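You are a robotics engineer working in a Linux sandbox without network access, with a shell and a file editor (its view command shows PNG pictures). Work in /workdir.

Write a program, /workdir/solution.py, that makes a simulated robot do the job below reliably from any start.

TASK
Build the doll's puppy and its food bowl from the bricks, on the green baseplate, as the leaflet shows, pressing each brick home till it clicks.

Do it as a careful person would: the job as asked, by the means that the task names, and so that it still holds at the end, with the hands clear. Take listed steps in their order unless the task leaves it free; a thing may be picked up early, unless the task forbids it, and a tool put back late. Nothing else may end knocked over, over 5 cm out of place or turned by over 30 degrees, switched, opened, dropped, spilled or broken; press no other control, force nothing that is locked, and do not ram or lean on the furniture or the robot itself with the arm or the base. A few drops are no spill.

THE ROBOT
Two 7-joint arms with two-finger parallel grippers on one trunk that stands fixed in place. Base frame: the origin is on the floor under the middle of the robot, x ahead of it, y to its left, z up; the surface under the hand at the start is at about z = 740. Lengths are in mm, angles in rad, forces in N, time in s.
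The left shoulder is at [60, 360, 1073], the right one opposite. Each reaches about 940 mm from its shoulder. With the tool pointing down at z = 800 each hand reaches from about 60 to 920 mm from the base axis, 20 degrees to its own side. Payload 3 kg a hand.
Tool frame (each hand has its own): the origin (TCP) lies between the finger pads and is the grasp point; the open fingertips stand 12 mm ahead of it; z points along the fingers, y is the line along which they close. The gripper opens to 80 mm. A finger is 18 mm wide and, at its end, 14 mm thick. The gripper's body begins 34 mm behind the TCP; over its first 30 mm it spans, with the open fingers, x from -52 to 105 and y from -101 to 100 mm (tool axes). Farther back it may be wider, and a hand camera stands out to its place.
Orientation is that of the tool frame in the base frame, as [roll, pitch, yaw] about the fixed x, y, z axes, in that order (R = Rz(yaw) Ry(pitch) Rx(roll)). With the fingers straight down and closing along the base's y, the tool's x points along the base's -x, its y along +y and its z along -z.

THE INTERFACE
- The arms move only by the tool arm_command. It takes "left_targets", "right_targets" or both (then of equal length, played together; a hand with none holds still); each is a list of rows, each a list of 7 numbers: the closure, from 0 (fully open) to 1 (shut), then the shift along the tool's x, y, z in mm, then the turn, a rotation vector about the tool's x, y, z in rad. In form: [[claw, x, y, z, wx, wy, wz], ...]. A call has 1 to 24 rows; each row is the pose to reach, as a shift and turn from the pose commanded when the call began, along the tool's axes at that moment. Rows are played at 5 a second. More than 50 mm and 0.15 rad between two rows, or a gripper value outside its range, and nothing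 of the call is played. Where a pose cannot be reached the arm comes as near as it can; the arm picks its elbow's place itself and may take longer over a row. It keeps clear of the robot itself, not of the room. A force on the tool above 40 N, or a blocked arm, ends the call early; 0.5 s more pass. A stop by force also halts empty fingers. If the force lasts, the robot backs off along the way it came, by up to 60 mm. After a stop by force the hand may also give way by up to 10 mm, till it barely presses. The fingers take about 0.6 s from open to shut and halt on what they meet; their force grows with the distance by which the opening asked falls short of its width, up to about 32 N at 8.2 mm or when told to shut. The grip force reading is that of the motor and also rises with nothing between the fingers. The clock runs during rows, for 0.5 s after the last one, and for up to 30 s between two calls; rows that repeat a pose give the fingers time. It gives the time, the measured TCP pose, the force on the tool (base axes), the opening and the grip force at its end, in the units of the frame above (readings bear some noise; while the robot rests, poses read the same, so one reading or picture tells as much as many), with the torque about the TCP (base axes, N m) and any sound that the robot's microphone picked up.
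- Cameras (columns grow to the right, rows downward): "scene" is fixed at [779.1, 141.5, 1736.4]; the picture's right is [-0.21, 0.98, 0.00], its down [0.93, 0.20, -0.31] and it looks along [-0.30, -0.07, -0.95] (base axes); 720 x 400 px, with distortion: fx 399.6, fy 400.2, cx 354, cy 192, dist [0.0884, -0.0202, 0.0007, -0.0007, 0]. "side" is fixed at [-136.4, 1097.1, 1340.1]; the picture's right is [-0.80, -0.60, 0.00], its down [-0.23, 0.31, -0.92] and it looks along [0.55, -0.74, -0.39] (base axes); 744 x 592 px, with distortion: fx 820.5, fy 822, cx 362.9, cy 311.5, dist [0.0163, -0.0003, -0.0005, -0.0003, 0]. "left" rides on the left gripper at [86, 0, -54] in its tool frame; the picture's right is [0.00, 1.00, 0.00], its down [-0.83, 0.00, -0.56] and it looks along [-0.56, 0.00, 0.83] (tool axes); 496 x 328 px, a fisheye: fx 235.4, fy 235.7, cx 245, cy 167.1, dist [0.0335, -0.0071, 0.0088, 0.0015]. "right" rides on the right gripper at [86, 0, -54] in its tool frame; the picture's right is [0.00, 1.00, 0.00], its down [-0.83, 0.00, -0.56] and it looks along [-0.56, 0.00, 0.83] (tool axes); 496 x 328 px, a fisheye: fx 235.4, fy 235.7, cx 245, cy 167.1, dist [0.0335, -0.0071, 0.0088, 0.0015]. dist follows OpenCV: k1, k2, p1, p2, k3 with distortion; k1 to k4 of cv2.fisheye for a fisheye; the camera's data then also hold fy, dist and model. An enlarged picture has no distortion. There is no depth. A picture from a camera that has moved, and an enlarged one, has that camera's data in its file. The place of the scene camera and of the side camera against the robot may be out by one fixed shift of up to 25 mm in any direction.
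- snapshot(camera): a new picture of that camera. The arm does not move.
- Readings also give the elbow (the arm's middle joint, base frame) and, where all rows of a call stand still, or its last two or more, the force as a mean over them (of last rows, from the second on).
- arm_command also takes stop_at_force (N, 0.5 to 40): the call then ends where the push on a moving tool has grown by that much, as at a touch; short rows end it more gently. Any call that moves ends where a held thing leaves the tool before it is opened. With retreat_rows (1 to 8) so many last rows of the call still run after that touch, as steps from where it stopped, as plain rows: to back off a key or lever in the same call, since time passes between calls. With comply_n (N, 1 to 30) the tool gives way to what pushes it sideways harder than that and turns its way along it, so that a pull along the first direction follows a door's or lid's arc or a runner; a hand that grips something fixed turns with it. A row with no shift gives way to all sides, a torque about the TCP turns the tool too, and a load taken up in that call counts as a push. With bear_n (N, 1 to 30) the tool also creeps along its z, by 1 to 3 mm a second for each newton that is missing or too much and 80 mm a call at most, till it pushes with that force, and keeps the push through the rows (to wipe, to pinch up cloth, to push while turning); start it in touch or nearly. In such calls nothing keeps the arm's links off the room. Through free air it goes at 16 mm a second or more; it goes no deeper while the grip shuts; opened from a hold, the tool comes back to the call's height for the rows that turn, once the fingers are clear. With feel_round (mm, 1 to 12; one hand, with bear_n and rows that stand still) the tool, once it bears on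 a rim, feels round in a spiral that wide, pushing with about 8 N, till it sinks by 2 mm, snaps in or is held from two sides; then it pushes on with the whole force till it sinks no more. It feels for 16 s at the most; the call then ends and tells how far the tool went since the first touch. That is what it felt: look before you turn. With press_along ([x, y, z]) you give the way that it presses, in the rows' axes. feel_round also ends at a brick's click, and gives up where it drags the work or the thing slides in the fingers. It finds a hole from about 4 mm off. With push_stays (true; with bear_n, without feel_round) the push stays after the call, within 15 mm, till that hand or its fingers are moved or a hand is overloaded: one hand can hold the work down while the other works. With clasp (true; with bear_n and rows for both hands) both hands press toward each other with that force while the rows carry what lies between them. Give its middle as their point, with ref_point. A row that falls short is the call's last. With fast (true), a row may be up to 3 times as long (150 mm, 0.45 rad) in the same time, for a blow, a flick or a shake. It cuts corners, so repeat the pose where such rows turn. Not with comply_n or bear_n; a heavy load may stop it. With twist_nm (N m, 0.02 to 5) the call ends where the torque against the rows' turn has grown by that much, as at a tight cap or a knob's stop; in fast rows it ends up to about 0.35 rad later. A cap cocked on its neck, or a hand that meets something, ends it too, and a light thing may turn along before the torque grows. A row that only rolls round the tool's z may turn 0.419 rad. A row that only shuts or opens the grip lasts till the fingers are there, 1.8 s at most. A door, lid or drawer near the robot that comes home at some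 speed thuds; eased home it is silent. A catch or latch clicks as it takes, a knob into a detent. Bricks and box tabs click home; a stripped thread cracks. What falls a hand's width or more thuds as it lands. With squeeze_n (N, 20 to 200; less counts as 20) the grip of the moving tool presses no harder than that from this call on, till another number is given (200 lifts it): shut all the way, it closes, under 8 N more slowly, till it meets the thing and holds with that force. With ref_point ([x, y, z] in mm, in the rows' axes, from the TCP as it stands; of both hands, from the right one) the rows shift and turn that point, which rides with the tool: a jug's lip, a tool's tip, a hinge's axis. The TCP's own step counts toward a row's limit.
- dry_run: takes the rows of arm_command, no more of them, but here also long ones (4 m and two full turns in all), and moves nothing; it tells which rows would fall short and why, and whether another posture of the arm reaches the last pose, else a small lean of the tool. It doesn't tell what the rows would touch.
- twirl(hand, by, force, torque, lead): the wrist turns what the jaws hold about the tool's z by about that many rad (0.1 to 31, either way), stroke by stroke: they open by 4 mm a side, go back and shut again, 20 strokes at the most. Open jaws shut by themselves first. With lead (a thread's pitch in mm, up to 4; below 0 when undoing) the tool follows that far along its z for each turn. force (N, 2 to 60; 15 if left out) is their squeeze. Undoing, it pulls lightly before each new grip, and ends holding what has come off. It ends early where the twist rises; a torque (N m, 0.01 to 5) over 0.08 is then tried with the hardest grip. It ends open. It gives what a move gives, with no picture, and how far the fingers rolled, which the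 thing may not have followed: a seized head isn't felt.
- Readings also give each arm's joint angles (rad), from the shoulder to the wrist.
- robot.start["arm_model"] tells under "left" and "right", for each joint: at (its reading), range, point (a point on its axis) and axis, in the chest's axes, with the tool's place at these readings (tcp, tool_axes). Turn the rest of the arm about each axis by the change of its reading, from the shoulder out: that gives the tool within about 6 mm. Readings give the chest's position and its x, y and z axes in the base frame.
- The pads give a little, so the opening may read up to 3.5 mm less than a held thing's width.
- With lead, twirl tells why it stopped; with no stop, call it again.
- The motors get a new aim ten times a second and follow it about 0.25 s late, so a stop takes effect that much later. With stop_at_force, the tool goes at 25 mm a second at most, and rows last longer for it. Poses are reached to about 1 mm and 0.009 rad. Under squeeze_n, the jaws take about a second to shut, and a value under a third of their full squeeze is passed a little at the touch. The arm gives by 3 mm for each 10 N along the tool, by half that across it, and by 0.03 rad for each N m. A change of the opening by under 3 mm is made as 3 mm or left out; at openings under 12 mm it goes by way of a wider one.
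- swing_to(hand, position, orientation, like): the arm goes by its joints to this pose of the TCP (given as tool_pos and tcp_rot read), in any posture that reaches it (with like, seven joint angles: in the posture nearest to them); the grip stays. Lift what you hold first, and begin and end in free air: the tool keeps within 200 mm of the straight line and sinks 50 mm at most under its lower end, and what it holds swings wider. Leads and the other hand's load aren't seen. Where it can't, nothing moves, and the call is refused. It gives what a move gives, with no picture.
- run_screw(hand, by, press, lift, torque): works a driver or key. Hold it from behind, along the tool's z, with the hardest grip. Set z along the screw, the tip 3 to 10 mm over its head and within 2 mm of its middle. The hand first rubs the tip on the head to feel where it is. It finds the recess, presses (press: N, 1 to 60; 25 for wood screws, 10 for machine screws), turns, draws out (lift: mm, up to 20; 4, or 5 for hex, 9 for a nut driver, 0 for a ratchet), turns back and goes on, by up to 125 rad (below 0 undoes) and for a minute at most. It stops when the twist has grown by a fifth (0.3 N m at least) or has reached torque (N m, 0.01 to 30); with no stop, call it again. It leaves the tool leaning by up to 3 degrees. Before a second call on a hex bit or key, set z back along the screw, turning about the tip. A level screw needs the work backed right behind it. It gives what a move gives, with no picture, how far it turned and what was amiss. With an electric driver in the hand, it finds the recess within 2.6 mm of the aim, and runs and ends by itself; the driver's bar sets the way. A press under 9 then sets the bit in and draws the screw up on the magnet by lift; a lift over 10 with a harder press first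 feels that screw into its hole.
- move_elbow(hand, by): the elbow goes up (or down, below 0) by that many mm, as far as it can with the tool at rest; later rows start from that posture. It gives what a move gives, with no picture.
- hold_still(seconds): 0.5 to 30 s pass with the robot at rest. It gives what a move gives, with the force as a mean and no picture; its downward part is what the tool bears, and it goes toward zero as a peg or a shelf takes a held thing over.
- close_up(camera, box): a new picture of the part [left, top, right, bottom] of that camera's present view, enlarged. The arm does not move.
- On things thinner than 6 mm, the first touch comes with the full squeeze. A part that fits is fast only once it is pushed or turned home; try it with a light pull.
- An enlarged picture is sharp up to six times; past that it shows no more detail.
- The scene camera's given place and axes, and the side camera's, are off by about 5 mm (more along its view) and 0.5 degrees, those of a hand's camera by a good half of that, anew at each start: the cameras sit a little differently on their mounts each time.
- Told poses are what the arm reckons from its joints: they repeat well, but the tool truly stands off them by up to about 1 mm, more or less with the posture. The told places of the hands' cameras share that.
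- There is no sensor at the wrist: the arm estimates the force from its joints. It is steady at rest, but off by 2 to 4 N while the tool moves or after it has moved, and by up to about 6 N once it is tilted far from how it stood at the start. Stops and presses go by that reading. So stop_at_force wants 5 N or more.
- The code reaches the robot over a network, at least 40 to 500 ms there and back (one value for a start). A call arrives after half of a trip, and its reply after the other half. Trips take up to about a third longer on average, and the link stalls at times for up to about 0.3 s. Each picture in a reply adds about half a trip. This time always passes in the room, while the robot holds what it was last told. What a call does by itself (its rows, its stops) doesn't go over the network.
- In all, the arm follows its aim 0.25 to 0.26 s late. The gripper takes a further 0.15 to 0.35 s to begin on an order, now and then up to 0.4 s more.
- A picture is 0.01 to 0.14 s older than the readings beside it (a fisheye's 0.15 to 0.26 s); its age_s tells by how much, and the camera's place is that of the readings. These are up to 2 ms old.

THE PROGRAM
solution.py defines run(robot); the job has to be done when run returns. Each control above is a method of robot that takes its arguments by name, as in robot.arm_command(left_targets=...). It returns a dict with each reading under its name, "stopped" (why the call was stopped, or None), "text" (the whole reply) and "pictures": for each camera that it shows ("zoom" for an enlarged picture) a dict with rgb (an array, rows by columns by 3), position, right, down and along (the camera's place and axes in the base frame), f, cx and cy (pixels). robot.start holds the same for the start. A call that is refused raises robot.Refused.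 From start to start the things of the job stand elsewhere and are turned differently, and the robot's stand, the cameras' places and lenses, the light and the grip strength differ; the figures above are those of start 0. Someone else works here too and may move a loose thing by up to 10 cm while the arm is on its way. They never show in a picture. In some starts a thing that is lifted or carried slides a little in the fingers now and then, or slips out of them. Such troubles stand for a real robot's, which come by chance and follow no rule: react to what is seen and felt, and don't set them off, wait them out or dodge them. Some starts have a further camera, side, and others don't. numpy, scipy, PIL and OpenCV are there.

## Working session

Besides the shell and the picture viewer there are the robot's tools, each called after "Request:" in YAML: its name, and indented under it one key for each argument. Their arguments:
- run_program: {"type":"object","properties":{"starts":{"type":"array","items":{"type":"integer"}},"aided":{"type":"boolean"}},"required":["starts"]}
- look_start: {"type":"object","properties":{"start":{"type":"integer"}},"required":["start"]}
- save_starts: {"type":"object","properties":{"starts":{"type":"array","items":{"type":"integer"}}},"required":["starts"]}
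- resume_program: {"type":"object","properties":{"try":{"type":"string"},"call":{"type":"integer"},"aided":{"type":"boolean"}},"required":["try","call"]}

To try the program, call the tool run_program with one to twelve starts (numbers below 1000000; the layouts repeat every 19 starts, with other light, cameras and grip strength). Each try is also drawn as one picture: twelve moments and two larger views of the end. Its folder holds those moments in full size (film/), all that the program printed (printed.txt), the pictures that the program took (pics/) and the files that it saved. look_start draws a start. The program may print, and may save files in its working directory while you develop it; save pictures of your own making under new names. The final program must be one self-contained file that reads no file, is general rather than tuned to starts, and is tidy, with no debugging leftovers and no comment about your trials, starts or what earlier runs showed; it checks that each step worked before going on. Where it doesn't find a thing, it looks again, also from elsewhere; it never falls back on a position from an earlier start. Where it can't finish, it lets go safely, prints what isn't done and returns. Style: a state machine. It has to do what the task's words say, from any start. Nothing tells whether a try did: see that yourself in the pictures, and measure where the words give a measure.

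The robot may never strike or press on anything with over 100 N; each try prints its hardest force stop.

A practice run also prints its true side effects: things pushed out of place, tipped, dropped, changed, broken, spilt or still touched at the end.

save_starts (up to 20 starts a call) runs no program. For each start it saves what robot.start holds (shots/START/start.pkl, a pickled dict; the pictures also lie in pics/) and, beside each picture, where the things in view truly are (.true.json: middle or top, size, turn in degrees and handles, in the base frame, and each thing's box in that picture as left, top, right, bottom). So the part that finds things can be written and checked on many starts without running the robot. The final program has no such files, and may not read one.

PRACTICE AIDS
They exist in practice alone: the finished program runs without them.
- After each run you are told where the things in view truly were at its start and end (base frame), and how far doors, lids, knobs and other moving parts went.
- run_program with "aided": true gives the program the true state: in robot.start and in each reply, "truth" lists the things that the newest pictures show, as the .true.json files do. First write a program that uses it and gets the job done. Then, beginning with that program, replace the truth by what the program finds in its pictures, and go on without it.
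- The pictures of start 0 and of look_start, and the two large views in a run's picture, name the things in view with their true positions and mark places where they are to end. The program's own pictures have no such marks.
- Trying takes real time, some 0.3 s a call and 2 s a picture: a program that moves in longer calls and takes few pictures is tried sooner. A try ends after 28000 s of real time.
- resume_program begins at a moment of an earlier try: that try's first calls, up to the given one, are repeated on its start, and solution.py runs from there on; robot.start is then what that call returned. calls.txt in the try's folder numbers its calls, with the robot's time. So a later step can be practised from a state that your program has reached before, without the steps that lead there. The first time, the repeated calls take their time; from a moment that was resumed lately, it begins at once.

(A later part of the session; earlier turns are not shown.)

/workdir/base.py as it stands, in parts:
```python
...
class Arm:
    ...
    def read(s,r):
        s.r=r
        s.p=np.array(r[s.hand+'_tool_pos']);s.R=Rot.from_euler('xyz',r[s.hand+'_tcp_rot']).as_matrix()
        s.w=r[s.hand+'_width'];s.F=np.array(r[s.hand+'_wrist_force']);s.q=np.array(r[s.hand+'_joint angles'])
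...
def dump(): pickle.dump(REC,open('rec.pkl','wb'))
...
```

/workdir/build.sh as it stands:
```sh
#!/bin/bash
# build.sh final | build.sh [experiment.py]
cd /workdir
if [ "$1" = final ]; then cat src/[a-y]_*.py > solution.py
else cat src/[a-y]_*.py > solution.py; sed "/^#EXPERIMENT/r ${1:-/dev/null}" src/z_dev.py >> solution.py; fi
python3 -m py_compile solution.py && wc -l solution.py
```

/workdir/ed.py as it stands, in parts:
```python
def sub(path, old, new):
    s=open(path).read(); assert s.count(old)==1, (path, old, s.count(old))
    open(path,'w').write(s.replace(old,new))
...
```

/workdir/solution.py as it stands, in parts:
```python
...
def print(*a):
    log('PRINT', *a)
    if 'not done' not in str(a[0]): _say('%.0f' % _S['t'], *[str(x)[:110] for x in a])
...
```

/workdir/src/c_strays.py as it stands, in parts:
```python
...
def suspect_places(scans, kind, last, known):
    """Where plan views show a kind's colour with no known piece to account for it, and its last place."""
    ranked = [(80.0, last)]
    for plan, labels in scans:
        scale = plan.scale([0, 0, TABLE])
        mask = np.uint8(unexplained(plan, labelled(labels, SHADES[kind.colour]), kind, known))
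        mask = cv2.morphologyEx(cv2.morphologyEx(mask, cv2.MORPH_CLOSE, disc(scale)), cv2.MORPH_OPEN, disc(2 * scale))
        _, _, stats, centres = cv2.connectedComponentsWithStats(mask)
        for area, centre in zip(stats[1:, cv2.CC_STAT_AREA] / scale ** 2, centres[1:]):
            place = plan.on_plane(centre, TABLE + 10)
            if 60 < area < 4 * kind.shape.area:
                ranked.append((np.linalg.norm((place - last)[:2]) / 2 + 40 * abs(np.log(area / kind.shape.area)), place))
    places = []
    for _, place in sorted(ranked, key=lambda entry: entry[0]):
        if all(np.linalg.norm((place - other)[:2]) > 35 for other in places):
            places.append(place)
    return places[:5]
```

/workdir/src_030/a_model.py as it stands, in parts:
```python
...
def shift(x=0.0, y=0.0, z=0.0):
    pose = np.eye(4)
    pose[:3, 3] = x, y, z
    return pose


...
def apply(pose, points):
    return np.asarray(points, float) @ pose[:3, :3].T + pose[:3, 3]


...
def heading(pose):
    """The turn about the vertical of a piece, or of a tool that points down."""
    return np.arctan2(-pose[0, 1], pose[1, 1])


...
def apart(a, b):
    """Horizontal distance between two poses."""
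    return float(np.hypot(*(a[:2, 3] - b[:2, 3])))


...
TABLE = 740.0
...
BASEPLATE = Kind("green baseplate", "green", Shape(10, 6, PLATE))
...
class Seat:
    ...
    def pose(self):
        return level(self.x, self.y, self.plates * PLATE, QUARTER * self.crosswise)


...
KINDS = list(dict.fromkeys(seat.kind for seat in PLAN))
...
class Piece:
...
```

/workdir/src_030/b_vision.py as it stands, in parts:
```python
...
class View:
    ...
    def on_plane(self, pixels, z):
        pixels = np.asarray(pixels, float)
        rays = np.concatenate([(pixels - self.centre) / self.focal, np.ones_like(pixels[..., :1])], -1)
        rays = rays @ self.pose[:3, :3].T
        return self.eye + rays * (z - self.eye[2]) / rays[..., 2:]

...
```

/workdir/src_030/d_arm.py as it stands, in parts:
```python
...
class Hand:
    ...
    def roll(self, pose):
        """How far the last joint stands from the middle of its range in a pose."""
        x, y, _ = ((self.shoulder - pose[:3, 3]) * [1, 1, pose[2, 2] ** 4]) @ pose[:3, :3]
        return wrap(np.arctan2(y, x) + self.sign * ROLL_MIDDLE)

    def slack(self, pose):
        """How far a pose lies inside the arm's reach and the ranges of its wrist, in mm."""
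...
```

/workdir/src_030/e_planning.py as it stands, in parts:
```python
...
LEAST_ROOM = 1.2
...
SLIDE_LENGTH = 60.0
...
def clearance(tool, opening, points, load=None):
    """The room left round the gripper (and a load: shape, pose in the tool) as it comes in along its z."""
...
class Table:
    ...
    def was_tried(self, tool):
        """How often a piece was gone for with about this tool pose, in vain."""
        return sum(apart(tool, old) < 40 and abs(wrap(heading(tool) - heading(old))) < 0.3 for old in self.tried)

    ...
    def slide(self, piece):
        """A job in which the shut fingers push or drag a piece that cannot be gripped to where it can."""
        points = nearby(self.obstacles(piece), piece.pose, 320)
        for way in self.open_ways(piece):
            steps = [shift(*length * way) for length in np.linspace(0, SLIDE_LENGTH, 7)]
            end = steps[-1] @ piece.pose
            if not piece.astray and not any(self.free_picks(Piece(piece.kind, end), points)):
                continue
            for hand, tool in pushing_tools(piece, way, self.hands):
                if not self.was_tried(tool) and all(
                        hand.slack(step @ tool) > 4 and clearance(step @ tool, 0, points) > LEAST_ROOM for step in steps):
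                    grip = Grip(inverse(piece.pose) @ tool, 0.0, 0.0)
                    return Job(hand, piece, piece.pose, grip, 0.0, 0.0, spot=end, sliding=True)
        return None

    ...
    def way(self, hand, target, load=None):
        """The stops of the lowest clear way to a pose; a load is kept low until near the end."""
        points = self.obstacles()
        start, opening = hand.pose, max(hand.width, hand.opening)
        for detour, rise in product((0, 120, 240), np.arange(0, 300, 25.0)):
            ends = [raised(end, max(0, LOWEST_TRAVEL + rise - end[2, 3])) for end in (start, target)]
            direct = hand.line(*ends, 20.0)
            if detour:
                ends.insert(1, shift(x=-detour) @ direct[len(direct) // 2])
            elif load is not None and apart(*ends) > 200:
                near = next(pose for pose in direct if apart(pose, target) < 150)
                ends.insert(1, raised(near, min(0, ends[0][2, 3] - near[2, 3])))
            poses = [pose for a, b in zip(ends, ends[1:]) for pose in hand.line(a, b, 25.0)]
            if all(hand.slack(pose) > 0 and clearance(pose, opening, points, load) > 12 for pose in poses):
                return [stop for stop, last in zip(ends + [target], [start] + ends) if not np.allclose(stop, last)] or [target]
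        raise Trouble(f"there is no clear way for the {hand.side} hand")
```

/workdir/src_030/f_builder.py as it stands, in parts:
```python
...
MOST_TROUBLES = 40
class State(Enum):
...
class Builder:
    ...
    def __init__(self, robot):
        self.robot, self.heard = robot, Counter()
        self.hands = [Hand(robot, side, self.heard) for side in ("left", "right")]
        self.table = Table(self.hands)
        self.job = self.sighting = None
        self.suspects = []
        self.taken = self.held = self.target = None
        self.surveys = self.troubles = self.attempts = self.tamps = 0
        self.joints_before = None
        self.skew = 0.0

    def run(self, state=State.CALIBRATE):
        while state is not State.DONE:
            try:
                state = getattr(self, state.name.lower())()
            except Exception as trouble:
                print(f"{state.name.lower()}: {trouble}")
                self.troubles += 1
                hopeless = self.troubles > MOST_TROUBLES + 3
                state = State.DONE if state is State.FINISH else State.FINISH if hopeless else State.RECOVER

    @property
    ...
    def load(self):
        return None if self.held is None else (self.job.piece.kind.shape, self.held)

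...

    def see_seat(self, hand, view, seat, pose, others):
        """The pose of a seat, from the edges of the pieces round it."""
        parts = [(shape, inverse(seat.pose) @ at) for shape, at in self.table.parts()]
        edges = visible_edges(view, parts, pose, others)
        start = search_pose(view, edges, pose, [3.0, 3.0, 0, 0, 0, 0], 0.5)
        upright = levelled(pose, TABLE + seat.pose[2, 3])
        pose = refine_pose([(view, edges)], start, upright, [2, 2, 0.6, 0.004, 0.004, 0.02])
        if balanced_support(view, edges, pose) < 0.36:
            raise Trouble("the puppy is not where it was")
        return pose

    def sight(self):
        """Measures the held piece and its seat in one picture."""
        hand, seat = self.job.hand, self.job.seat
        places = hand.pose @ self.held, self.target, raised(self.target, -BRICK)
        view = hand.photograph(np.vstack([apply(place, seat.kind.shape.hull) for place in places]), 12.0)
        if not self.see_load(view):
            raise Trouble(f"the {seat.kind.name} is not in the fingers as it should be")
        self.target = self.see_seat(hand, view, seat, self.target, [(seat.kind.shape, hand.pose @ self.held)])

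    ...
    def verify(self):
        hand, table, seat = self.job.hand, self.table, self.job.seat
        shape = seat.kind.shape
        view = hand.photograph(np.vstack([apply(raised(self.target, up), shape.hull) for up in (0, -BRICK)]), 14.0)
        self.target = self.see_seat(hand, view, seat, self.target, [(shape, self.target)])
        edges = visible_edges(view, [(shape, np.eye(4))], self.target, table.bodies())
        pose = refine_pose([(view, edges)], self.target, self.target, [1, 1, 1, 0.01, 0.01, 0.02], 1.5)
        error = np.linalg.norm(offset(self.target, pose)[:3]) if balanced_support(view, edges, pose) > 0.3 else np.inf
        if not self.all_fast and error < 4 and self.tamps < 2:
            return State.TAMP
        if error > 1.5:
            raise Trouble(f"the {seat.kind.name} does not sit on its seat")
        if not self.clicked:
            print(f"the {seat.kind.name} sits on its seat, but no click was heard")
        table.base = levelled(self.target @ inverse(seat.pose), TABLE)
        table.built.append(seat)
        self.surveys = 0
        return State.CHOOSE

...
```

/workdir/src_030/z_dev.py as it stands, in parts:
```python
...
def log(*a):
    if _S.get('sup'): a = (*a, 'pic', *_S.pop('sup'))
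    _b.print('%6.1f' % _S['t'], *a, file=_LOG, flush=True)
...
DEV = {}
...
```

```bash
cd /workdir; cat src/z_dev.py; cat x5.py
```

```text
# ================================================================ DEV HOOKS
import time as _t, pickle as _pk, builtins as _b, traceback as _tb
np.set_printoptions(precision=2, suppress=True, linewidth=220)
_LOG = open('log.txt', 'w'); _STOCK = open('stock.txt', 'w'); _REC = []; _S = {'calls': 0, 't': 0, 'truth': None, 'state': '', 'b': None, 'T0': _t.time()}
def log(*a):
    if _S.get('sup'): a = (*a, 'pic', *_S.pop('sup'))
    _b.print('%6.1f' % _S['t'], *a, file=_LOG, flush=True)
def print(*a):
    log('PRINT', *a)
    if 'not done' not in str(a[0]): _say('%.0f' % _S['t'], *[str(x)[:110] for x in a])
def _say(*a):
    _S['said'] = _S.get('said', 0) + 1
    if _S['said'] <= DEV.get('lines', 8): _b.print(*a)
def _ps(p): return '[%.1f %.1f %.1f | %.1f]' % (*p[:3, 3], np.degrees(heading(p)))
def _wrap(cls, name, after):
    f = getattr(cls, name) if cls else globals()[name]
    def g(*a, **k):
        r = f(*a, **k); after(r, *a, **k); return r
    setattr(cls, name, g) if cls else globals().__setitem__(name, g)
class _Robot:
    def __init__(s, r): s.r = r; s.start = r.start; s.Refused = r.Refused
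    def __getattr__(s, name):
        f = getattr(s.r, name)
        def g(**k):
            _S['calls'] += 1; r = f(**k); _S['t'] = r.get('t', _S['t'])
            if 'left_tool_pos' in r: _S['last'] = r
            if r.get('truth'): _S['truth'] = r['truth']
            ex = [l for l in r['text'].split('\n') if 'heard' in l or 'stopped' in l or 'short' in l or 'bear' in l]
            if name == 'arm_command':
                side = 'left' if 'left_targets' in k else 'right'
                log('   cmd', side[0], len(k[side + '_targets']), {a: b for a, b in k.items() if 'targets' not in a} or '', r[side + '_tool_pos'], 'F', r[side + '_wrist_force'], 'w', r[side + '_width'], 'j', *np.round(r[side + '_joint angles'], 1), *ex)
            elif ex: log('   ', name, *ex)
            return r
        return g
def _err():
    b = _S['b']; h = b.job.hand.pose; F = level(*b.target[:3, 3], heading(h) + np.pi)
    e = offset(b.target, h @ b.held); M = F[:3, :3].T @ b.target[:3, :3]
    return np.r_[M @ e[:3], M @ e[3:] * 1e3]
_wrap(Hand, 'sink', lambda r, h, d, *a: _S['b'].held is not None and _S['state'] == 'press' and log('   SUNK %.1f' % d, _err(), 'clicks', max(0, _S['b'].joints - _S['b'].joints_before), 'F', h.push, 'gap %.1f' % _S['b'].gap()))
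_wrap(Builder, 'align', lambda r, b: log('   ALIGNED', PLAN.index(b.job.seat), _err()))
def _photo(v, h, *a):
    b = _S['b']; n = len(_REC); v.n = n
    _REC.append(dict(n=n, state=_S['state'], jpg=cv2.imencode('.jpg', v.rgb, [1, 93])[1], pose=v.pose, f=v.focal, c=v.centre, tool=h.pose, w=h.width, side=h.side,
                     held=b.held, taken=b.taken, kind=b.job and KINDS.index(b.job.piece.kind), seat=b.job and b.job.seat and PLAN.index(b.job.seat), hold=b.job and b.job.grip.hold, target=b.target, base=b.table.base, built=[PLAN.index(s) for s in b.table.built], fits=[], loose=[(KINDS.index(p.kind), p.pose) for p in b.table.loose], tag=_S.get('tag')))
_wrap(Hand, 'photograph', _photo)
def _sup(r, v, e, p):
    if hasattr(v, 'n'): _REC[v.n]['fits'].append((r, v.project(apply(p, e.points)).astype(np.float16), p))
    if hasattr(v, 'n') and _S['state'] != 'reach': _S.setdefault('sup', []).append('%d:%.2f' % (v.n, r))
_wrap(None, 'balanced_support', _sup)
_wrap(Builder, 'look_at_piece', lambda r, b, h, p: log('   seen pic', len(_REC) - 1, r[1].kind.name, '%.2f' % r[1].score, _ps(r[1].pose), 'expected', _ps(p.pose)))
_wrap(Builder, 'sight', lambda r, b, **k: log('   sight err', _err(), 'held', offset(inverse(b.job.grip.hold), b.held) * [1, 1, 1, 1e3, 1e3, 1e3], 'gap %.1f' % b.gap(), 'seat', offset(b.table.base @ b.job.seat.pose, b.target) * [1, 1, 1, 1e3, 1e3, 1e3]))
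_wrap(Builder, 'grasp', lambda r, b: b.held is not None and log('   TAKEN', offset(np.eye(4), b.taken @ b.job.grip.hold) * [1, 1, 1, 1e3, 1e3, 1e3], 'z %.2f' % ((b.job.hand.pose @ b.taken)[2, 3] - TABLE)))
def _seeload(b, v, f=Builder.see_load):
    t = b.taken
    try: return f(b, v)
    finally:
        if b.taken is not t: log('   SLID', offset(np.eye(4), b.taken @ inverse(t)) * [1, 1, 1, 1e3, 1e3, 1e3], 'w', b.job.hand.width)
Builder.see_load = _seeload
_wrap(Hand, 'calibrate', lambda r, h: log('   calibrated', r, h.mount[:3, 3]))
def _stock(r, t, scans):
    log('   stock', None if t.base is None else _ps(t.base), 'missing', [k.name for k in t.missing()], len(t.loose))
    _b.print(*['%s %s %.2f' % (p.kind.name, _ps(p.pose), p.score) for p in t.loose], '', sep='\n', file=_STOCK, flush=True)
_wrap(Table, 'take_stock', _stock)
def _tilt(p): return np.degrees(np.arccos(np.clip(p[2, 2], -1, 1)))
def _stray(p, views, kind, place, known, build):
    m = 'HUNT %s at %s pics %d.. -> %s' % (kind.name, place[:2].round(), views[0].n, p and '%s tilt %.0f score %.2f' % (_ps(p.pose), _tilt(p.pose), p.score))
    log('  ', m); _say('%.0f' % _S['t'], m)
    _REC[views[0].n]['hunt'] = (KINDS.index(kind), place, [((KINDS + [BASEPLATE]).index(k.kind), k.pose) for k in known], p and p.pose, len(views), _S['truth'])
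_wrap(None, 'find_stray', _stray)
_wrap(Table, 'locate_baseplate', lambda r, t, scans: (log('   base', t.base is not None and _ps(t.base)), _S.setdefault('scans', []).append([(cv2.imencode('.jpg', p.rgb, [1, 95])[1], p.pose, p.focal, p.centre, p.gripper) for p, l in scans])))
def _job(j, t):
    if j and j.piece.astray: log('   RESCUE tilt %.0f -> %.0f lean %.0f/%.0f side %.2f share %.2f shove %d' % (_tilt(j.source), _tilt(j.spot), 180 - _tilt(j.tool), 180 - _tilt(j.spot @ j.grip.hold), j.hand.side_lean(j.tool), pad_share(j.piece.kind.shape, j.grip.hold, 0), j.sliding))
    if j: log('   JOB', j.hand.side, j.piece.kind.name, _ps(j.source @ j.grip.hold), 'seat', j.seat and PLAN.index(j.seat), 'spot', j.spot is not None and _ps(j.spot), 'cost %.0f grip %.0f w %.0f open %.0f slack %.0f' % (j.cost, j.grip.cost, j.grip.width, j.opening, j.hand.slack(j.source @ j.grip.hold)))
_wrap(Table, 'next_job', _job)
import io as _io, zlib as _zl, base64 as _b64
_NAMED = [*PLAN, *KINDS, BASEPLATE, *[k.shape for k in KINDS]]; _BIG = {}; _STATES = {}
class _P(_pk.Pickler):
    def persistent_id(s, o):
        if isinstance(o, type) and globals().get(o.__name__) is o and o.__module__ == __name__: return ('g', o.__name__)
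        if isinstance(o, (Seat, Kind, Shape)): return ('n', [x is o for x in _NAMED].index(True))
        if isinstance(o, _Robot): return ('r', 0)
        if isinstance(o, View): return ('r', 1)
        if isinstance(o, np.ndarray) and o.size > 3000: _BIG[id(o)] = o; return ('b', id(o))
class _U(_pk.Unpickler):
    def persistent_load(s, p): return {'g': globals(), 'n': _NAMED, 'r': [s.robot, None], 'b': s.big}[p[0]][p[1]]
def _state(name):
    f = getattr(Builder, name)
    def g(b):
        _S['state'] = name; _S['b'] = b; log(name.upper(), '(real %.0f call %d)' % (_t.time() - _S['T0'], _S['calls']))
        buf = _io.BytesIO(); _P(buf).dump(b); _STATES[_S['calls'], name] = buf.getvalue()
        if name == 'choose' and len(b.table.built) >= DEV.get('stop', 99) or b.troubles > DEV.get('troubles', 99) and name != 'finish': return State.FINISH
        try: return f(b)
        except Exception as e:
            if not isinstance(e, Trouble): log(_tb.format_exc()); _say('EXC', _tb.format_exc()[-200:])
            raise
    setattr(Builder, name, g)
DEV = {}
#EXPERIMENT
for _s in State:
    if _s is not State.DONE: _state(_s.name.lower())
def run(robot):
    try:
        if 'resume' in DEV:
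            _S['calls'], name, blob, big = _pk.loads(_zl.decompress(_b64.b64decode(DEV['resume'])))
            u = _U(_io.BytesIO(blob)); u.robot = _Robot(robot); u.big = big; b = _S['b'] = u.load(); b.troubles = 0
            DEV.get('patch', id)(b); b.run(State[DEV.get('state', name).upper()])
        else: Builder(_Robot(robot)).run()
    except Exception:
        log(_tb.format_exc()); _b.print(_tb.format_exc()[-900:])
    finally:
        _pk.dump(dict(rec=_REC, scans=_S.get('scans')), open('rec.pkl', 'wb'))
        _pk.dump((_STATES, _BIG), open('states.pkl', 'wb'))
        _b.print('built', len(_S['b'].table.built), 'troubles', _S['b'].troubles, 'real %.0f' % (_t.time() - _S['T0']))
DEV.update(troubles=30,lines=0)
_ap=Builder.approach; _rng=None
def _a(b):
    global _rng
    T=b.table;job=b.job;h=job.hand
    if _rng is None: _rng=np.random.default_rng(int(abs(b.robot.start['left_tool_pos'][0])*10)+SEED)
    k=PLAN.index(job.seat)
    if k in _S.setdefault('done',[]) or _rng.random()>0.4 or len(_S['done'])>=7: return _ap(b)
    _S['done'].append(k)
    top=max(at[2,3]+s.top for s,at in T.parts()); gap=max(30.,top+14-job.seat.pose[2,3]); b.target=T.base@job.seat.pose
    end=b.over_seat(gap); stops=T.way(h,end,b.load); poses=h.route(*stops)
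    far=[i for i,p in enumerate(poses) if apart(p,end)<_rng.choice([20,60,110,200])]
    h.play(poses[:far[0]+1]); log('DROP at',_ps(h.pose))
    h.opening=min(80,job.opening+10); h.play(poses[far[0]:far[0]+2] if _rng.random()<.5 else [h.aim]); h.set_opening(job.opening+10); h.set_opening(0)
    raise Trouble('DROP %d %s from %s'%(k,job.seat.kind.name,_ps(h.pose)))
Builder.approach=_a; SEED=0
```

```bash
cd /workdir && ./build.sh final && awk 'length>120{print FILENAME": "FNR": "length}' src/[a-y]_*.py; python3 -m pyflakes solution.py 2>&1 | head; ls runs/030_start22; cat runs/030_start22/printed.txt | tail -30
```

```text
2101 solution.py
src/c_strays.py: 135: 121
src/e_planning.py: 411: 122
src/e_planning.py: 455: 127
python3.13: No module named pyflakes
calls.txt
film
film.png
log.txt
pics
printed.txt
rec.pkl
solution.py
states.pkl
stock.txt
built 20 troubles 6 real 1549
```

View /workdir/runs/030_start22/film.png

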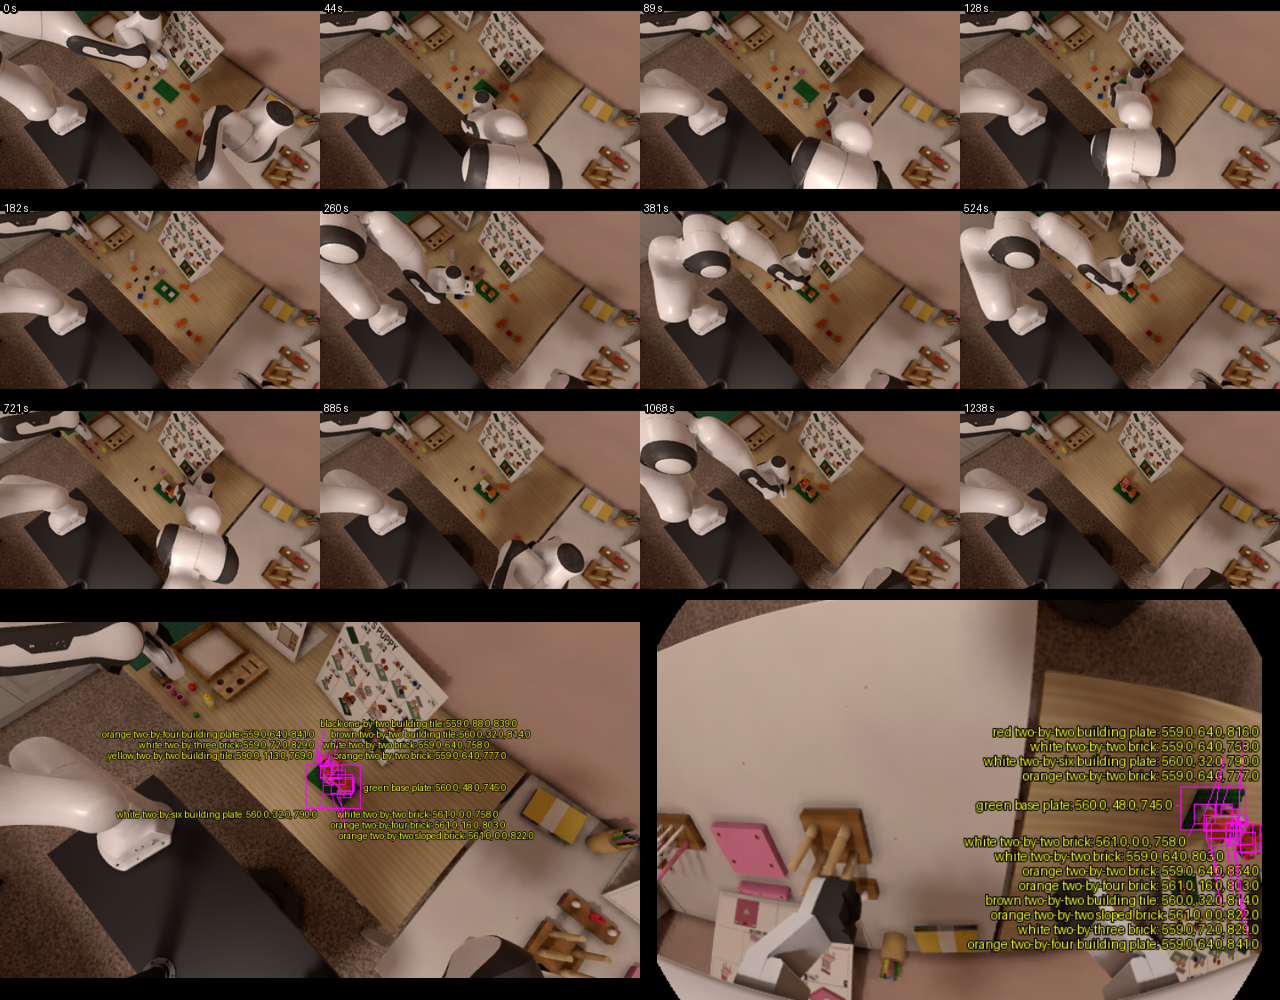

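```bash
cd /workdir && ls runs/030_start22/film runs/030_start22/pics | head -40; python3 - <<'E'
import ast,re,collections
src=open('solution.py').read()
tree=ast.parse(src)
names=collections.Counter(re.findall(r'[A-Za-z_][A-Za-z_0-9]*',src))
defs=set()
for n in ast.walk(tree):
    if isinstance(n,(ast.FunctionDef,ast.ClassDef)): defs.add(n.name)
    if isinstance(n,ast.Name) and isinstance(n.ctx,ast.Store): defs.add(n.id)
    if isinstance(n,ast.Attribute) and isinstance(n.ctx,ast.Store): defs.add(n.attr)
    if isinstance(n,ast.arg): defs.add(n.arg)
    if isinstance(n,ast.alias): defs.add(n.asname or n.name)
print([d for d in defs if names[d]<2])
# unused locals per function
for f in ast.walk(tree):
    if isinstance(f,ast.FunctionDef):
        st=set(a.arg for a in f.args.args); ld=set()
        for n in ast.walk(f):
            if isinstance(n,ast.Name): (st if isinstance(n.ctx,ast.Store) else ld).add(n.id)
        u=st-ld-{'_','self','cls'}
        if u: print(f.name,u)
E
```

```text
runs/030_start22/film:
00_0s.png
01_44s.png
02_89s.png
03_128s.png
04_182s.png
05_260s.png
06_381s.png
07_524s.png
08_721s.png
09_885s.png
10_1068s.png
11_1238s.png

runs/030_start22/pics:
000_left.json
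000_left.png
000_right.json
000_right.png
000_scene.json
000_scene.png
000_side.json
000_side.png
002_zoom.json
002_zoom.png
004_zoom.json
004_zoom.png
006_zoom.json
006_zoom.png
009_zoom.json
009_zoom.png
012_zoom.json
012_zoom.png
013_zoom.json
013_zoom.png
015_zoom.json
015_zoom.png
016_zoom.json
016_zoom.png
017_zoom.json
['choose', '__getitem__', 'grasp', 'tamp', 'hunt', '__len__', 'survey', 'finish', 'set_down', 'approach', 'align', 'verify', 'press', 'recover', 'release']
see_seat {'hand'}
```

Request:
save_starts:
  starts: [123457,250001,333334,404040,555556,600613,777778,888889,910111,999999,5003,70707]

```text
shots/123457: start.pkl, pics/000_scene.true.json, pics/000_right.true.json, pics/000_left.true.json, pics/000_side.true.json
shots/250001: start.pkl, pics/000_scene.true.json, pics/000_right.true.json, pics/000_left.true.json, pics/000_side.true.json
shots/333334: start.pkl, pics/000_scene.true.json, pics/000_right.true.json, pics/000_left.true.json, pics/000_side.true.json
shots/404040: start.pkl, pics/000_scene.true.json, pics/000_right.true.json, pics/000_left.true.json, pics/000_side.true.json
shots/555556: start.pkl, pics/000_scene.true.json, pics/000_right.true.json, pics/000_left.true.json, pics/000_side.true.json
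shots/600613: start.pkl, pics/000_scene.true.json, pics/000_right.true.json, pics/000_left.true.json, pics/000_side.true.json
shots/777778: start.pkl, pics/000_scene.true.json, pics/000_right.true.json, pics/000_left.true.json, pics/000_side.true.json
shots/888889: start.pkl, pics/000_scene.true.json, pics/000_right.true.json, pics/000_left.true.json, pics/000_side.true.json
shots/910111: start.pkl, pics/000_scene.true.json, pics/000_right.true.json, pics/000_left.true.json, pics/000_side.true.json
shots/999999: start.pkl, pics/000_scene.true.json, pics/000_right.true.json, pics/000_left.true.json, pics/000_side.true.json
shots/5003: start.pkl, pics/000_scene.true.json, pics/000_right.true.json, pics/000_left.true.json, pics/000_side.true.json
shots/70707: start.pkl, pics/000_scene.true.json, pics/000_right.true.json, pics/000_left.true.json, pics/000_side.true.json
```

```bash
cd /workdir && python3 - <<'E'
import pickle,json,glob,numpy as np,os
for s in sorted(map(int,os.listdir('shots'))):
    st=pickle.load(open(f'shots/{s}/start.pkl','rb'))
    z=None
    for f in glob.glob(f'shots/{s}/pics/*.true.json'):
        t=json.load(open(f))
        t=t if isinstance(t,list) else t.get('things',t)
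        for e in t:
            if 'base plate' in str(e.get('name')): z=e
    L=st['pictures']['left']
    print(s,s%19,st.get('chest position'),st['arm_model']['left'][0]['point'] if isinstance(st['arm_model']['left'],list) else list(st['arm_model']['left'].keys()), z and {k:v for k,v in z.items() if k in('middle','top','centre')},L['rgb'].shape,round(L['f']),L.get('model'),np.round(st['left_tool_pos']))
E
```

```text
0 0 [-0.0, 0.0, 1072.9] ['at', 'range', 'point', 'axis', 'slides', 'tcp', 'tool_axes'] {'centre': [515.0, -1.0, 745.0]} (328, 496, 3) 235 fisheye [ 470.  207. 1084.]
1 1 [-0.0, -0.1, 1073.0] ['at', 'range', 'point', 'axis', 'slides', 'tcp', 'tool_axes'] {'centre': [701.0, -99.0, 745.0]} (328, 496, 3) 235 fisheye [ 641.  105. 1081.]
2 2 [0.1, -0.0, 1072.9] ['at', 'range', 'point', 'axis', 'slides', 'tcp', 'tool_axes'] {'centre': [711.0, 8.0, 745.0]} (328, 496, 3) 235 fisheye [ 605.  147. 1053.]
3 3 [-0.1, 0.1, 1072.9] ['at', 'range', 'point', 'axis', 'slides', 'tcp', 'tool_axes'] {'centre': [561.0, 52.0, 745.0]} (328, 496, 3) 235 fisheye [ 577.  192. 1006.]
4 4 [-0.1, -0.1, 1072.9] ['at', 'range', 'point', 'axis', 'slides', 'tcp', 'tool_axes'] {'centre': [664.0, -47.0, 745.0]} (328, 496, 3) 235 fisheye [ 604.  112. 1021.]
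5 5 [-0.0, -0.1, 1073.0] ['at', 'range', 'point', 'axis', 'slides', 'tcp', 'tool_axes'] {'centre': [579.0, -84.0, 745.0]} (328, 496, 3) 235 fisheye [ 481.   64. 1016.]
6 6 [-0.1, 0.1, 1073.0] ['at', 'range', 'point', 'axis', 'slides', 'tcp', 'tool_axes'] {'centre': [561.0, 52.0, 745.0]} (328, 496, 3) 235 fisheye [ 483.  189. 1043.]
7 7 [-0.0, 0.0, 1072.9] ['at', 'range', 'point', 'axis', 'slides', 'tcp', 'tool_axes'] {'centre': [667.0, 80.0, 745.0]} (328, 496, 3) 235 fisheye [ 586.  267. 1062.]
8 8 [-0.1, -0.0, 1072.9] ['at', 'range', 'point', 'axis', 'slides', 'tcp', 'tool_axes'] {'centre': [703.0, 174.0, 745.0]} (328, 496, 3) 235 fisheye [519. 211. 992.]
9 9 [0.1, 0.1, 1073.0] ['at', 'range', 'point', 'axis', 'slides', 'tcp', 'tool_axes'] {'centre': [620.0, 115.0, 745.0]} (328, 496, 3) 235 fisheye [ 483.  186. 1080.]
10 10 [-0.1, 0.0, 1073.0] ['at', 'range', 'point', 'axis', 'slides', 'tcp', 'tool_axes'] {'centre': [536.0, -84.0, 745.0]} (328, 496, 3) 235 fisheye [520.  86. 998.]
11 11 [-0.0, -0.0, 1073.0] ['at', 'range', 'point', 'axis', 'slides', 'tcp', 'tool_axes'] {'centre': [558.0, -118.0, 745.0]} (328, 496, 3) 235 fisheye [ 681.   47. 1033.]
12 12 [0.0, 0.0, 1073.2] ['at', 'range', 'point', 'axis', 'slides', 'tcp', 'tool_axes'] {'centre': [532.0, 93.0, 745.0]} (328, 496, 3) 235 fisheye [597. 315. 998.]
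13 13 [0.1, 0.2, 1073.1] ['at', 'range', 'point', 'axis', 'slides', 'tcp', 'tool_axes'] {'centre': [635.0, 82.0, 745.0]} (328, 496, 3) 235 fisheye [ 571.  203. 1073.]
14 14 [0.0, 0.0, 1073.1] ['at', 'range', 'point', 'axis', 'slides', 'tcp', 'tool_axes'] {'centre': [546.0, 91.0, 745.0]} (328, 496, 3) 235 fisheye [ 582.  309. 1009.]
15 15 [0.1, -0.0, 1073.0] ['at', 'range', 'point', 'axis', 'slides', 'tcp', 'tool_axes'] {'centre': [650.0, 68.0, 745.0]} (328, 496, 3) 235 fisheye [513. 247. 979.]
16 16 [-0.2, 0.1, 1072.8] ['at', 'range', 'point', 'axis', 'slides', 'tcp', 'tool_axes'] {'centre': [680.0, 70.0, 745.0]} (328, 496, 3) 235 fisheye [ 476.  222. 1082.]
17 17 [0.0, 0.1, 1073.1] ['at', 'range', 'point', 'axis', 'slides', 'tcp', 'tool_axes'] {'centre': [528.0, -7.0, 745.0]} (328, 496, 3) 235 fisheye [ 525.  244. 1026.]
18 18 [-0.1, 0.1, 1072.8] ['at', 'range', 'point', 'axis', 'slides', 'tcp', 'tool_axes'] {'centre': [692.0, 90.0, 745.0]} (328, 496, 3) 235 fisheye [ 536.  212. 1056.]
5003 6 [-0.1, -0.0, 1073.1] ['at', 'range', 'point', 'axis', 'slides', 'tcp', 'tool_axes'] {'centre': [561.0, 52.0, 745.0]} (328, 496, 3) 235 fisheye [ 482.  246. 1034.]
70707 8 [0.1, -0.0, 1073.1] ['at', 'range', 'point', 'axis', 'slides', 'tcp', 'tool_axes'] {'centre': [703.0, 174.0, 745.0]} (328, 496, 3) 235 fisheye [ 498.  181. 1055.]
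123457 14 [0.1, -0.0, 1073.0] ['at', 'range', 'point', 'axis', 'slides', 'tcp', 'tool_axes'] {'centre': [546.0, 91.0, 745.0]} (328, 496, 3) 235 fisheye [ 496.  269. 1016.]
250001 18 [0.0, 0.0, 1072.8] ['at', 'range', 'point', 'axis', 'slides', 'tcp', 'tool_axes'] {'centre': [692.0, 90.0, 745.0]} (328, 496, 3) 235 fisheye [ 505.  196. 1042.]
333334 17 [0.1, -0.1, 1073.1] ['at', 'range', 'point', 'axis', 'slides', 'tcp', 'tool_axes'] {'centre': [528.0, -7.0, 745.0]} (328, 496, 3) 235 fisheye [ 483.  218. 1058.]
404040 5 [-0.0, 0.0, 1073.1] ['at', 'range', 'point', 'axis', 'slides', 'tcp', 'tool_axes'] {'centre': [579.0, -84.0, 745.0]} (328, 496, 3) 235 fisheye [ 409.   41. 1050.]
555556 15 [0.0, -0.0, 1072.9] ['at', 'range', 'point', 'axis', 'slides', 'tcp', 'tool_axes'] {'centre': [650.0, 68.0, 745.0]} (328, 496, 3) 235 fisheye [518. 265. 995.]
600613 4 [-0.1, -0.0, 1073.0] ['at', 'range', 'point', 'axis', 'slides', 'tcp', 'tool_axes'] {'centre': [664.0, -48.0, 745.0]} (328, 496, 3) 235 fisheye [513. 126. 982.]
777778 13 [0.0, 0.3, 1073.0] ['at', 'range', 'point', 'axis', 'slides', 'tcp', 'tool_axes'] {'centre': [635.0, 83.0, 745.0]} (328, 496, 3) 235 fisheye [594. 289. 982.]
888889 12 [-0.2, -0.1, 1073.3] ['at', 'range', 'point', 'axis', 'slides', 'tcp', 'tool_axes'] {'centre': [532.0, 93.0, 745.0]} (328, 496, 3) 235 fisheye [ 608.  342. 1046.]
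910111 11 [-0.0, -0.0, 1072.9] ['at', 'range', 'point', 'axis', 'slides', 'tcp', 'tool_axes'] {'centre': [558.0, -118.0, 745.0]} (328, 496, 3) 235 fisheye [484. -38. 997.]
999999 10 [0.1, 0.0, 1073.1] ['at', 'range', 'point', 'axis', 'slides', 'tcp', 'tool_axes'] {'centre': [536.0, -84.0, 745.0]} (328, 496, 3) 235 fisheye [683.  29. 996.]
```

```bash
cd /workdir && cat ed.py ld.py; echo ------; cat d12.py; echo -----; cat mkres.py; ls runs | cut -c1-3 | sort | uniq -c | tail -14; du -sh runs; df -h . | tail -1
```

```text
def sub(path, old, new):
    s=open(path).read(); assert s.count(old)==1, (path, old, s.count(old))
    open(path,'w').write(s.replace(old,new))
def between(path, a, b, new):
    s=open(path).read(); i=s.index(a); j=s.index(b,i) if b else len(s)
    open(path,'w').write(s[:i]+new+s[j:])
A,V,C,D,P,B,Z=['src/'+n+'.py' for n in 'a_model b_vision c_finding d_arm e_planning f_builder z_dev'.split()]
# load a Builder state of a dev run offline: b=load(run,call,state)
from dv import *
import io
_NAMED=[*PLAN,*KINDS,BASEPLATE,*[k.shape for k in KINDS]]
def load(run,call=None,state='choose'):
    S,big=pickle.load(open('/workdir/runs/%s/states.pkl'%run,'rb'))
    key=max(k for k in S if k[1]==state and (call is None or k[0]<=call))
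    class U(pickle.Unpickler):
        def persistent_load(s,p): return {'g':globals(),'n':_NAMED,'r':[None,None],'b':big}[p[0]][p[1]]
    return U(io.BytesIO(S[key])).load()
def tilt(q): return np.degrees(np.arccos(np.clip(q[2,2],-1,1)))
------
from dv import *
class FakeHand(Hand):
    def __init__(s,side):
        s.side=side;s.sign=1 if side=='left' else -1;s.shoulder=np.array([60,360.*s.sign,1073]);s.rest=shift(380,500*s.sign,1060)@FINGERS_DOWN;s.pose=s.rest;s.opening=s.width=80
def simulate(scans,verbose=True):
    T=Table([FakeHand('left'),FakeHand('right')]);T.take_stock(scans);T.take_surroundings(scans)
    print('missing',[k.name for k in T.missing()],len(T.loose),'leaflet',len(T.leaflets),'clutter',len(T.clutter),T.base[:2,3])
    ims=[]
    for p,l in scans:
        im=annotate(p,T.loose)
        for P,c in((T.leaflets,(255,0,0)),(T.clutter,(0,0,255))):
            for u in p.project(P[P[:,2]<741]).astype(int): cv2.circle(im,tuple(int(x) for x in u),3,c,-1)
        ims.append(cv2.resize(im,None,fx=.55,fy=.55,interpolation=cv2.INTER_AREA))
    save(ims,2)
    out=[]
    while T.open_seats:
        t=time.time();j=T.next_job()
        if j is None: print('STUCK',T.open_seats[0].kind.name);break
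        h=j.hand;tool=j.source@j.grip.hold;h.opening=h.width=j.opening
        w1=T.way(h,drawn_back(tool));h.pose=tool;h.opening=0;h.width=j.grip.width;T.loose.remove(j.piece)
        end=(T.base@j.seat.pose if j.seat else j.spot)@j.grip.hold
        w2=T.way(h,raised(end,45),(j.piece.kind.shape,inverse(j.grip.hold)));h.pose=raised(end,34)
        if j.seat: T.built.append(j.seat)
        else: j.piece.pose=j.spot;T.loose.append(j.piece)
        out.append('%s%s:c%.0f/g%.0f%s'%(h.side[0],PLAN.index(j.seat) if j.seat else ' RELAY '+j.piece.kind.name,j.cost,j.grip.cost,' %.1fs'%(time.time()-t) if time.time()-t>1.5 else ''))
    print(' '.join(out))
if __name__=='__main__':
  P=pickle.load(open('/tmp/plans.pkl','rb'))
  for s in map(int,sys.argv[1:]):
    sc=[View(*o[3:7],(shift(*o[4][:3,3])@shift(86,0,-54)@FINGERS_DOWN,40)) for o in P if o[0]==s];simulate([(v,colour_labels(v)) for v in sc])
-----
import sys,glob,pickle,zlib,base64,pickletools
# mkres.py RUN CALL [STATE] [extra code] -> xr.py
d=glob.glob('runs/'+sys.argv[1]+'*')[0];S,B=pickle.load(open(d+'/states.pkl','rb'));c=int(sys.argv[2])
k=[k for k in S if k[0]==c and (len(sys.argv)<4 or sys.argv[3] in ('',k[1]))][0]
ids={a for op,a,p in pickletools.genops(S[k]) if isinstance(a,int)}
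big={i:(v*0 if v.dtype=='uint8' else v) for i,v in B.items() if i in ids}
open('xr.py','w').write('DEV.update(troubles=4,resume=%r)\n%s\n'%(base64.b64encode(zlib.compress(pickle.dumps((c,k[1],S[k],big)))).decode(),sys.argv[4] if len(sys.argv)>4 else ''))
print(k)
      1 017
      4 018
     12 019
      1 020
      1 021
      8 022
      3 023
      8 024
      8 025
      1 026
      1 027
     10 028
      1 029
     12 030
7.0G	runs
/dev/vda        252G  8.7G   73G  11% /
```

```bash
cd /workdir && cp -r src src_030b && python3 - <<'E'
from ed import *
S='src/c_strays.py'
sub(S,'''            place = plan.on_plane(centre, TABLE + 10)
            if 60 < area < 4 * kind.shape.area:
                ranked.append((np.linalg.norm((place - last)[:2]) / 2 + 40 * abs(np.log(area / kind.shape.area)), place))
''','''            place, share = plan.on_plane(centre, TABLE + 10), area / kind.shape.area
            if area > 60 and share < 4:
                ranked.append((np.linalg.norm((place - last)[:2]) / 2 + 40 * abs(np.log(share)), place))
''')
sub(P,'''                if not self.was_tried(tool) and all(
                        hand.slack(step @ tool) > 4 and clearance(step @ tool, 0, points) > LEAST_ROOM for step in steps):
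''','''                clear = (hand.slack(pose) > 4 and clearance(pose, 0, points) > LEAST_ROOM for pose in steps @ tool)
                if not self.was_tried(tool) and all(clear):
''')
sub(P,'''            steps = [shift(*length * way) for length in np.linspace(0, SLIDE_LENGTH, 7)]
''','''            steps = np.array([shift(*length * way) for length in np.linspace(0, SLIDE_LENGTH, 7)])
''')
sub(P,'''                return [stop for stop, last in zip(ends + [target], [start] + ends) if not np.allclose(stop, last)] or [target]
''','''                stops = [stop for stop, last in zip(ends + [target], [start] + ends) if not np.allclose(stop, last)]
                return stops or [target]
''')
sub(B,'def see_seat(self, hand, view, seat, pose, others):','def see_seat(self, view, seat, pose, others):')
sub(B,'self.see_seat(hand, view, seat, self.target, [(seat.kind.shape, hand.pose @ self.held)])','self.see_seat(view, seat, self.target, [(seat.kind.shape, hand.pose @ self.held)])')
sub(B,'self.see_seat(hand, view, seat, self.target, [(shape, self.target)])','self.see_seat(view, seat, self.target, [(shape, self.target)])')
sub(B,'''    def run(self, state=State.CALIBRATE):
        while state is not State.DONE:
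            try:
                state = getattr(self, state.name.lower())()
            except Exception as trouble:
                print(f"{state.name.lower()}: {trouble}")
                self.troubles += 1
                hopeless = self.troubles > MOST_TROUBLES + 3
                state = State.DONE if state is State.FINISH else State.FINISH if hopeless else State.RECOVER
''','''    def run(self):
        while self.state is not State.DONE:
            step = self.state.name.lower()
            try:
                self.state = getattr(self, step)()
            except Exception as trouble:
                print(f"{step}: {trouble}")
                self.troubles += 1
                self.state = self.state_after_trouble()

    def state_after_trouble(self):
        if self.state is State.FINISH:
            return State.DONE
        return State.FINISH if self.troubles > MOST_TROUBLES + 3 else State.RECOVER
''')
sub(B,'''        self.robot, self.heard = robot, Counter()
''','''        self.robot, self.heard, self.state = robot, Counter(), State.CALIBRATE
''')
sub(Z,"DEV.get('patch', id)(b); b.run(State[DEV.get('state', name).upper()])","DEV.get('patch', id)(b); b.state = State[DEV.get('state', name).upper()]; b.run()")
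sub(Z,"        if isinstance(o, (Seat, Kind, Shape))","        if isinstance(o, State): return ('r', 1)\n        if isinstance(o, (Seat, Kind, Shape))")
E
./build.sh final; cat dv.py | head -20
cat > sh.py <<'E'
# offline planner test on reshuffled layouts: sh.py FIRST LAST
from ld import *
import glob,copy,itertools
def poly(p):
    a,b=p.kind.shape.half; return apply(p.pose,[[a,b,0],[-a,b,0],[-a,-b,0],[a,-b,0]])[:,:2]
def ring(p):
    c=poly(p); return np.vstack([np.linspace(a,b,14) for a,b in zip(c,np.roll(c,1,0))])
def gap(p,q):
    if apart(p.pose,q.pose)>260: return 200
    if cv2.intersectConvexConvex(np.float32(poly(p)),np.float32(poly(q)))[0]>0: return 0
    return cKDTree(ring(p)).query(ring(q))[0].min()
def first(run):
    S,big=pickle.load(open('/workdir/runs/%s/states.pkl'%run,'rb'))
    return load(run,min(k[0] for k in S if k[1]=='choose'))
def layouts():
    if os.path.exists('lay.pkl'): return pickle.load(open('lay.pkl','rb'))
    L={}
    for d in sorted(glob.glob('runs/0[23]*/states.pkl'),reverse=True):
        run=d.split('/')[1]; k=int(run.split('start')[1])%19
        if k in L: continue
        try: T=first(run).table
        except Exception as e: continue
        if len(T.loose)>=20 and not T.built: L[k]=dict(base=T.base,loose=[(KINDS.index(p.kind),p.pose,p.score) for p in T.loose],leaflets=T.leaflets,clutter=T.clutter,top=T.known_top)
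    pickle.dump(L,open('lay.pkl','wb')); return L
if __name__=='__main__':
  for k,l in sorted(layouts().items()):
    P=[Piece(KINDS[i],p) for i,p,s in l['loose']]; Bp=Piece(BASEPLATE,l['base'])
    xy=np.array([p.pose[:2,3] for p in P]); foot=l['leaflets'][l['leaflets'][:,2]<741]
    print(k,len(P),'gap %.0f'%min(gap(p,q) for p,q in itertools.combinations(P,2)),'to base %.0f'%min(gap(p,Bp) for p in P),'to leaflet %.0f'%min(cKDTree(foot[:,:2]).query(ring(p))[0].min() for p in P),'x',xy[:,0].min().round(),xy[:,0].max().round(),'y',xy[:,1].min().round(),xy[:,1].max().round(),'rel',(xy-l['base'][:2,3]).min(0).round(),(xy-l['base'][:2,3]).max(0).round(),'far %.0f'%max(min(np.hypot(*(p-[60,s*360])) for s in(1,-1)) for p in xy),'yaw %.0f'%np.degrees(heading(l['base'])))
E
python3 sh.py
```

```text
2107 solution.py
import pickle,time,sys,glob
exec(''.join(open(f).read() for f in sorted(glob.glob('/workdir/src/[a-y]_*.py'))))
np.set_printoptions(precision=2,suppress=True,linewidth=200)
def campose(p):
    T=np.eye(4);M=np.stack([p['right'],p['down'],p['along']],1);U,_,V=np.linalg.svd(M);T[:3,:3]=U@V;T[:3,3]=p['position'];return T
def mkview(p,corr=np.eye(4)): return View(p['rgb'],campose(p)@corr,p['f'],(p['cx'],p['cy']))
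def tool(r):
    T=np.eye(4);T[:3,:3]=r['R'];T[:3,3]=r['p'];return T
def draw(view,items,k=2,gain=1.3):
    im=cv2.convertScaleAbs(cv2.resize(view.rgb,None,fx=k,fy=k,interpolation=cv2.INTER_CUBIC),alpha=gain)
    for n,(e,pose) in enumerate(items):
        for u in view.project(apply(pose,e.points)):
            cv2.circle(im,tuple(int(round(((x+.5)*k-.5)*16)) for x in u),14,[(0,255,255),(255,0,255),(0,255,0),(255,255,0)][n%4],-1,cv2.LINE_AA,4)
    return im
def save(ims,cols,name='m'):
    h=max(i.shape[0] for i in ims);w=max(i.shape[1] for i in ims)
    o=np.zeros((h*((len(ims)+cols-1)//cols),w*cols,3),np.uint8)
    for n,i in enumerate(ims): o[h*(n//cols):h*(n//cols)+i.shape[0],w*(n%cols):w*(n%cols)+i.shape[1]]=i
    cv2.imwrite(f'/workdir/v/{name}.png',o[...,::-1])
LC=np.array([(200,170,120),(255,255,255),(255,120,0),(255,230,0),(110,50,10),(220,0,0),(255,100,200),(0,0,255),(0,160,0),(30,30,30),(90,0,90)],np.uint8)Traceback (most recent call last):
  File "/workdir/sh.py", line 26, in <module>
    for k,l in sorted(layouts().items()):
                      ~~~~~~~^^
  File "/workdir/sh.py", line 16, in layouts
    if os.path.exists('lay.pkl'): return pickle.load(open('lay.pkl','rb'))
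       ^^
NameError: name 'os' is not defined. Did you forget to import 'os'?
```

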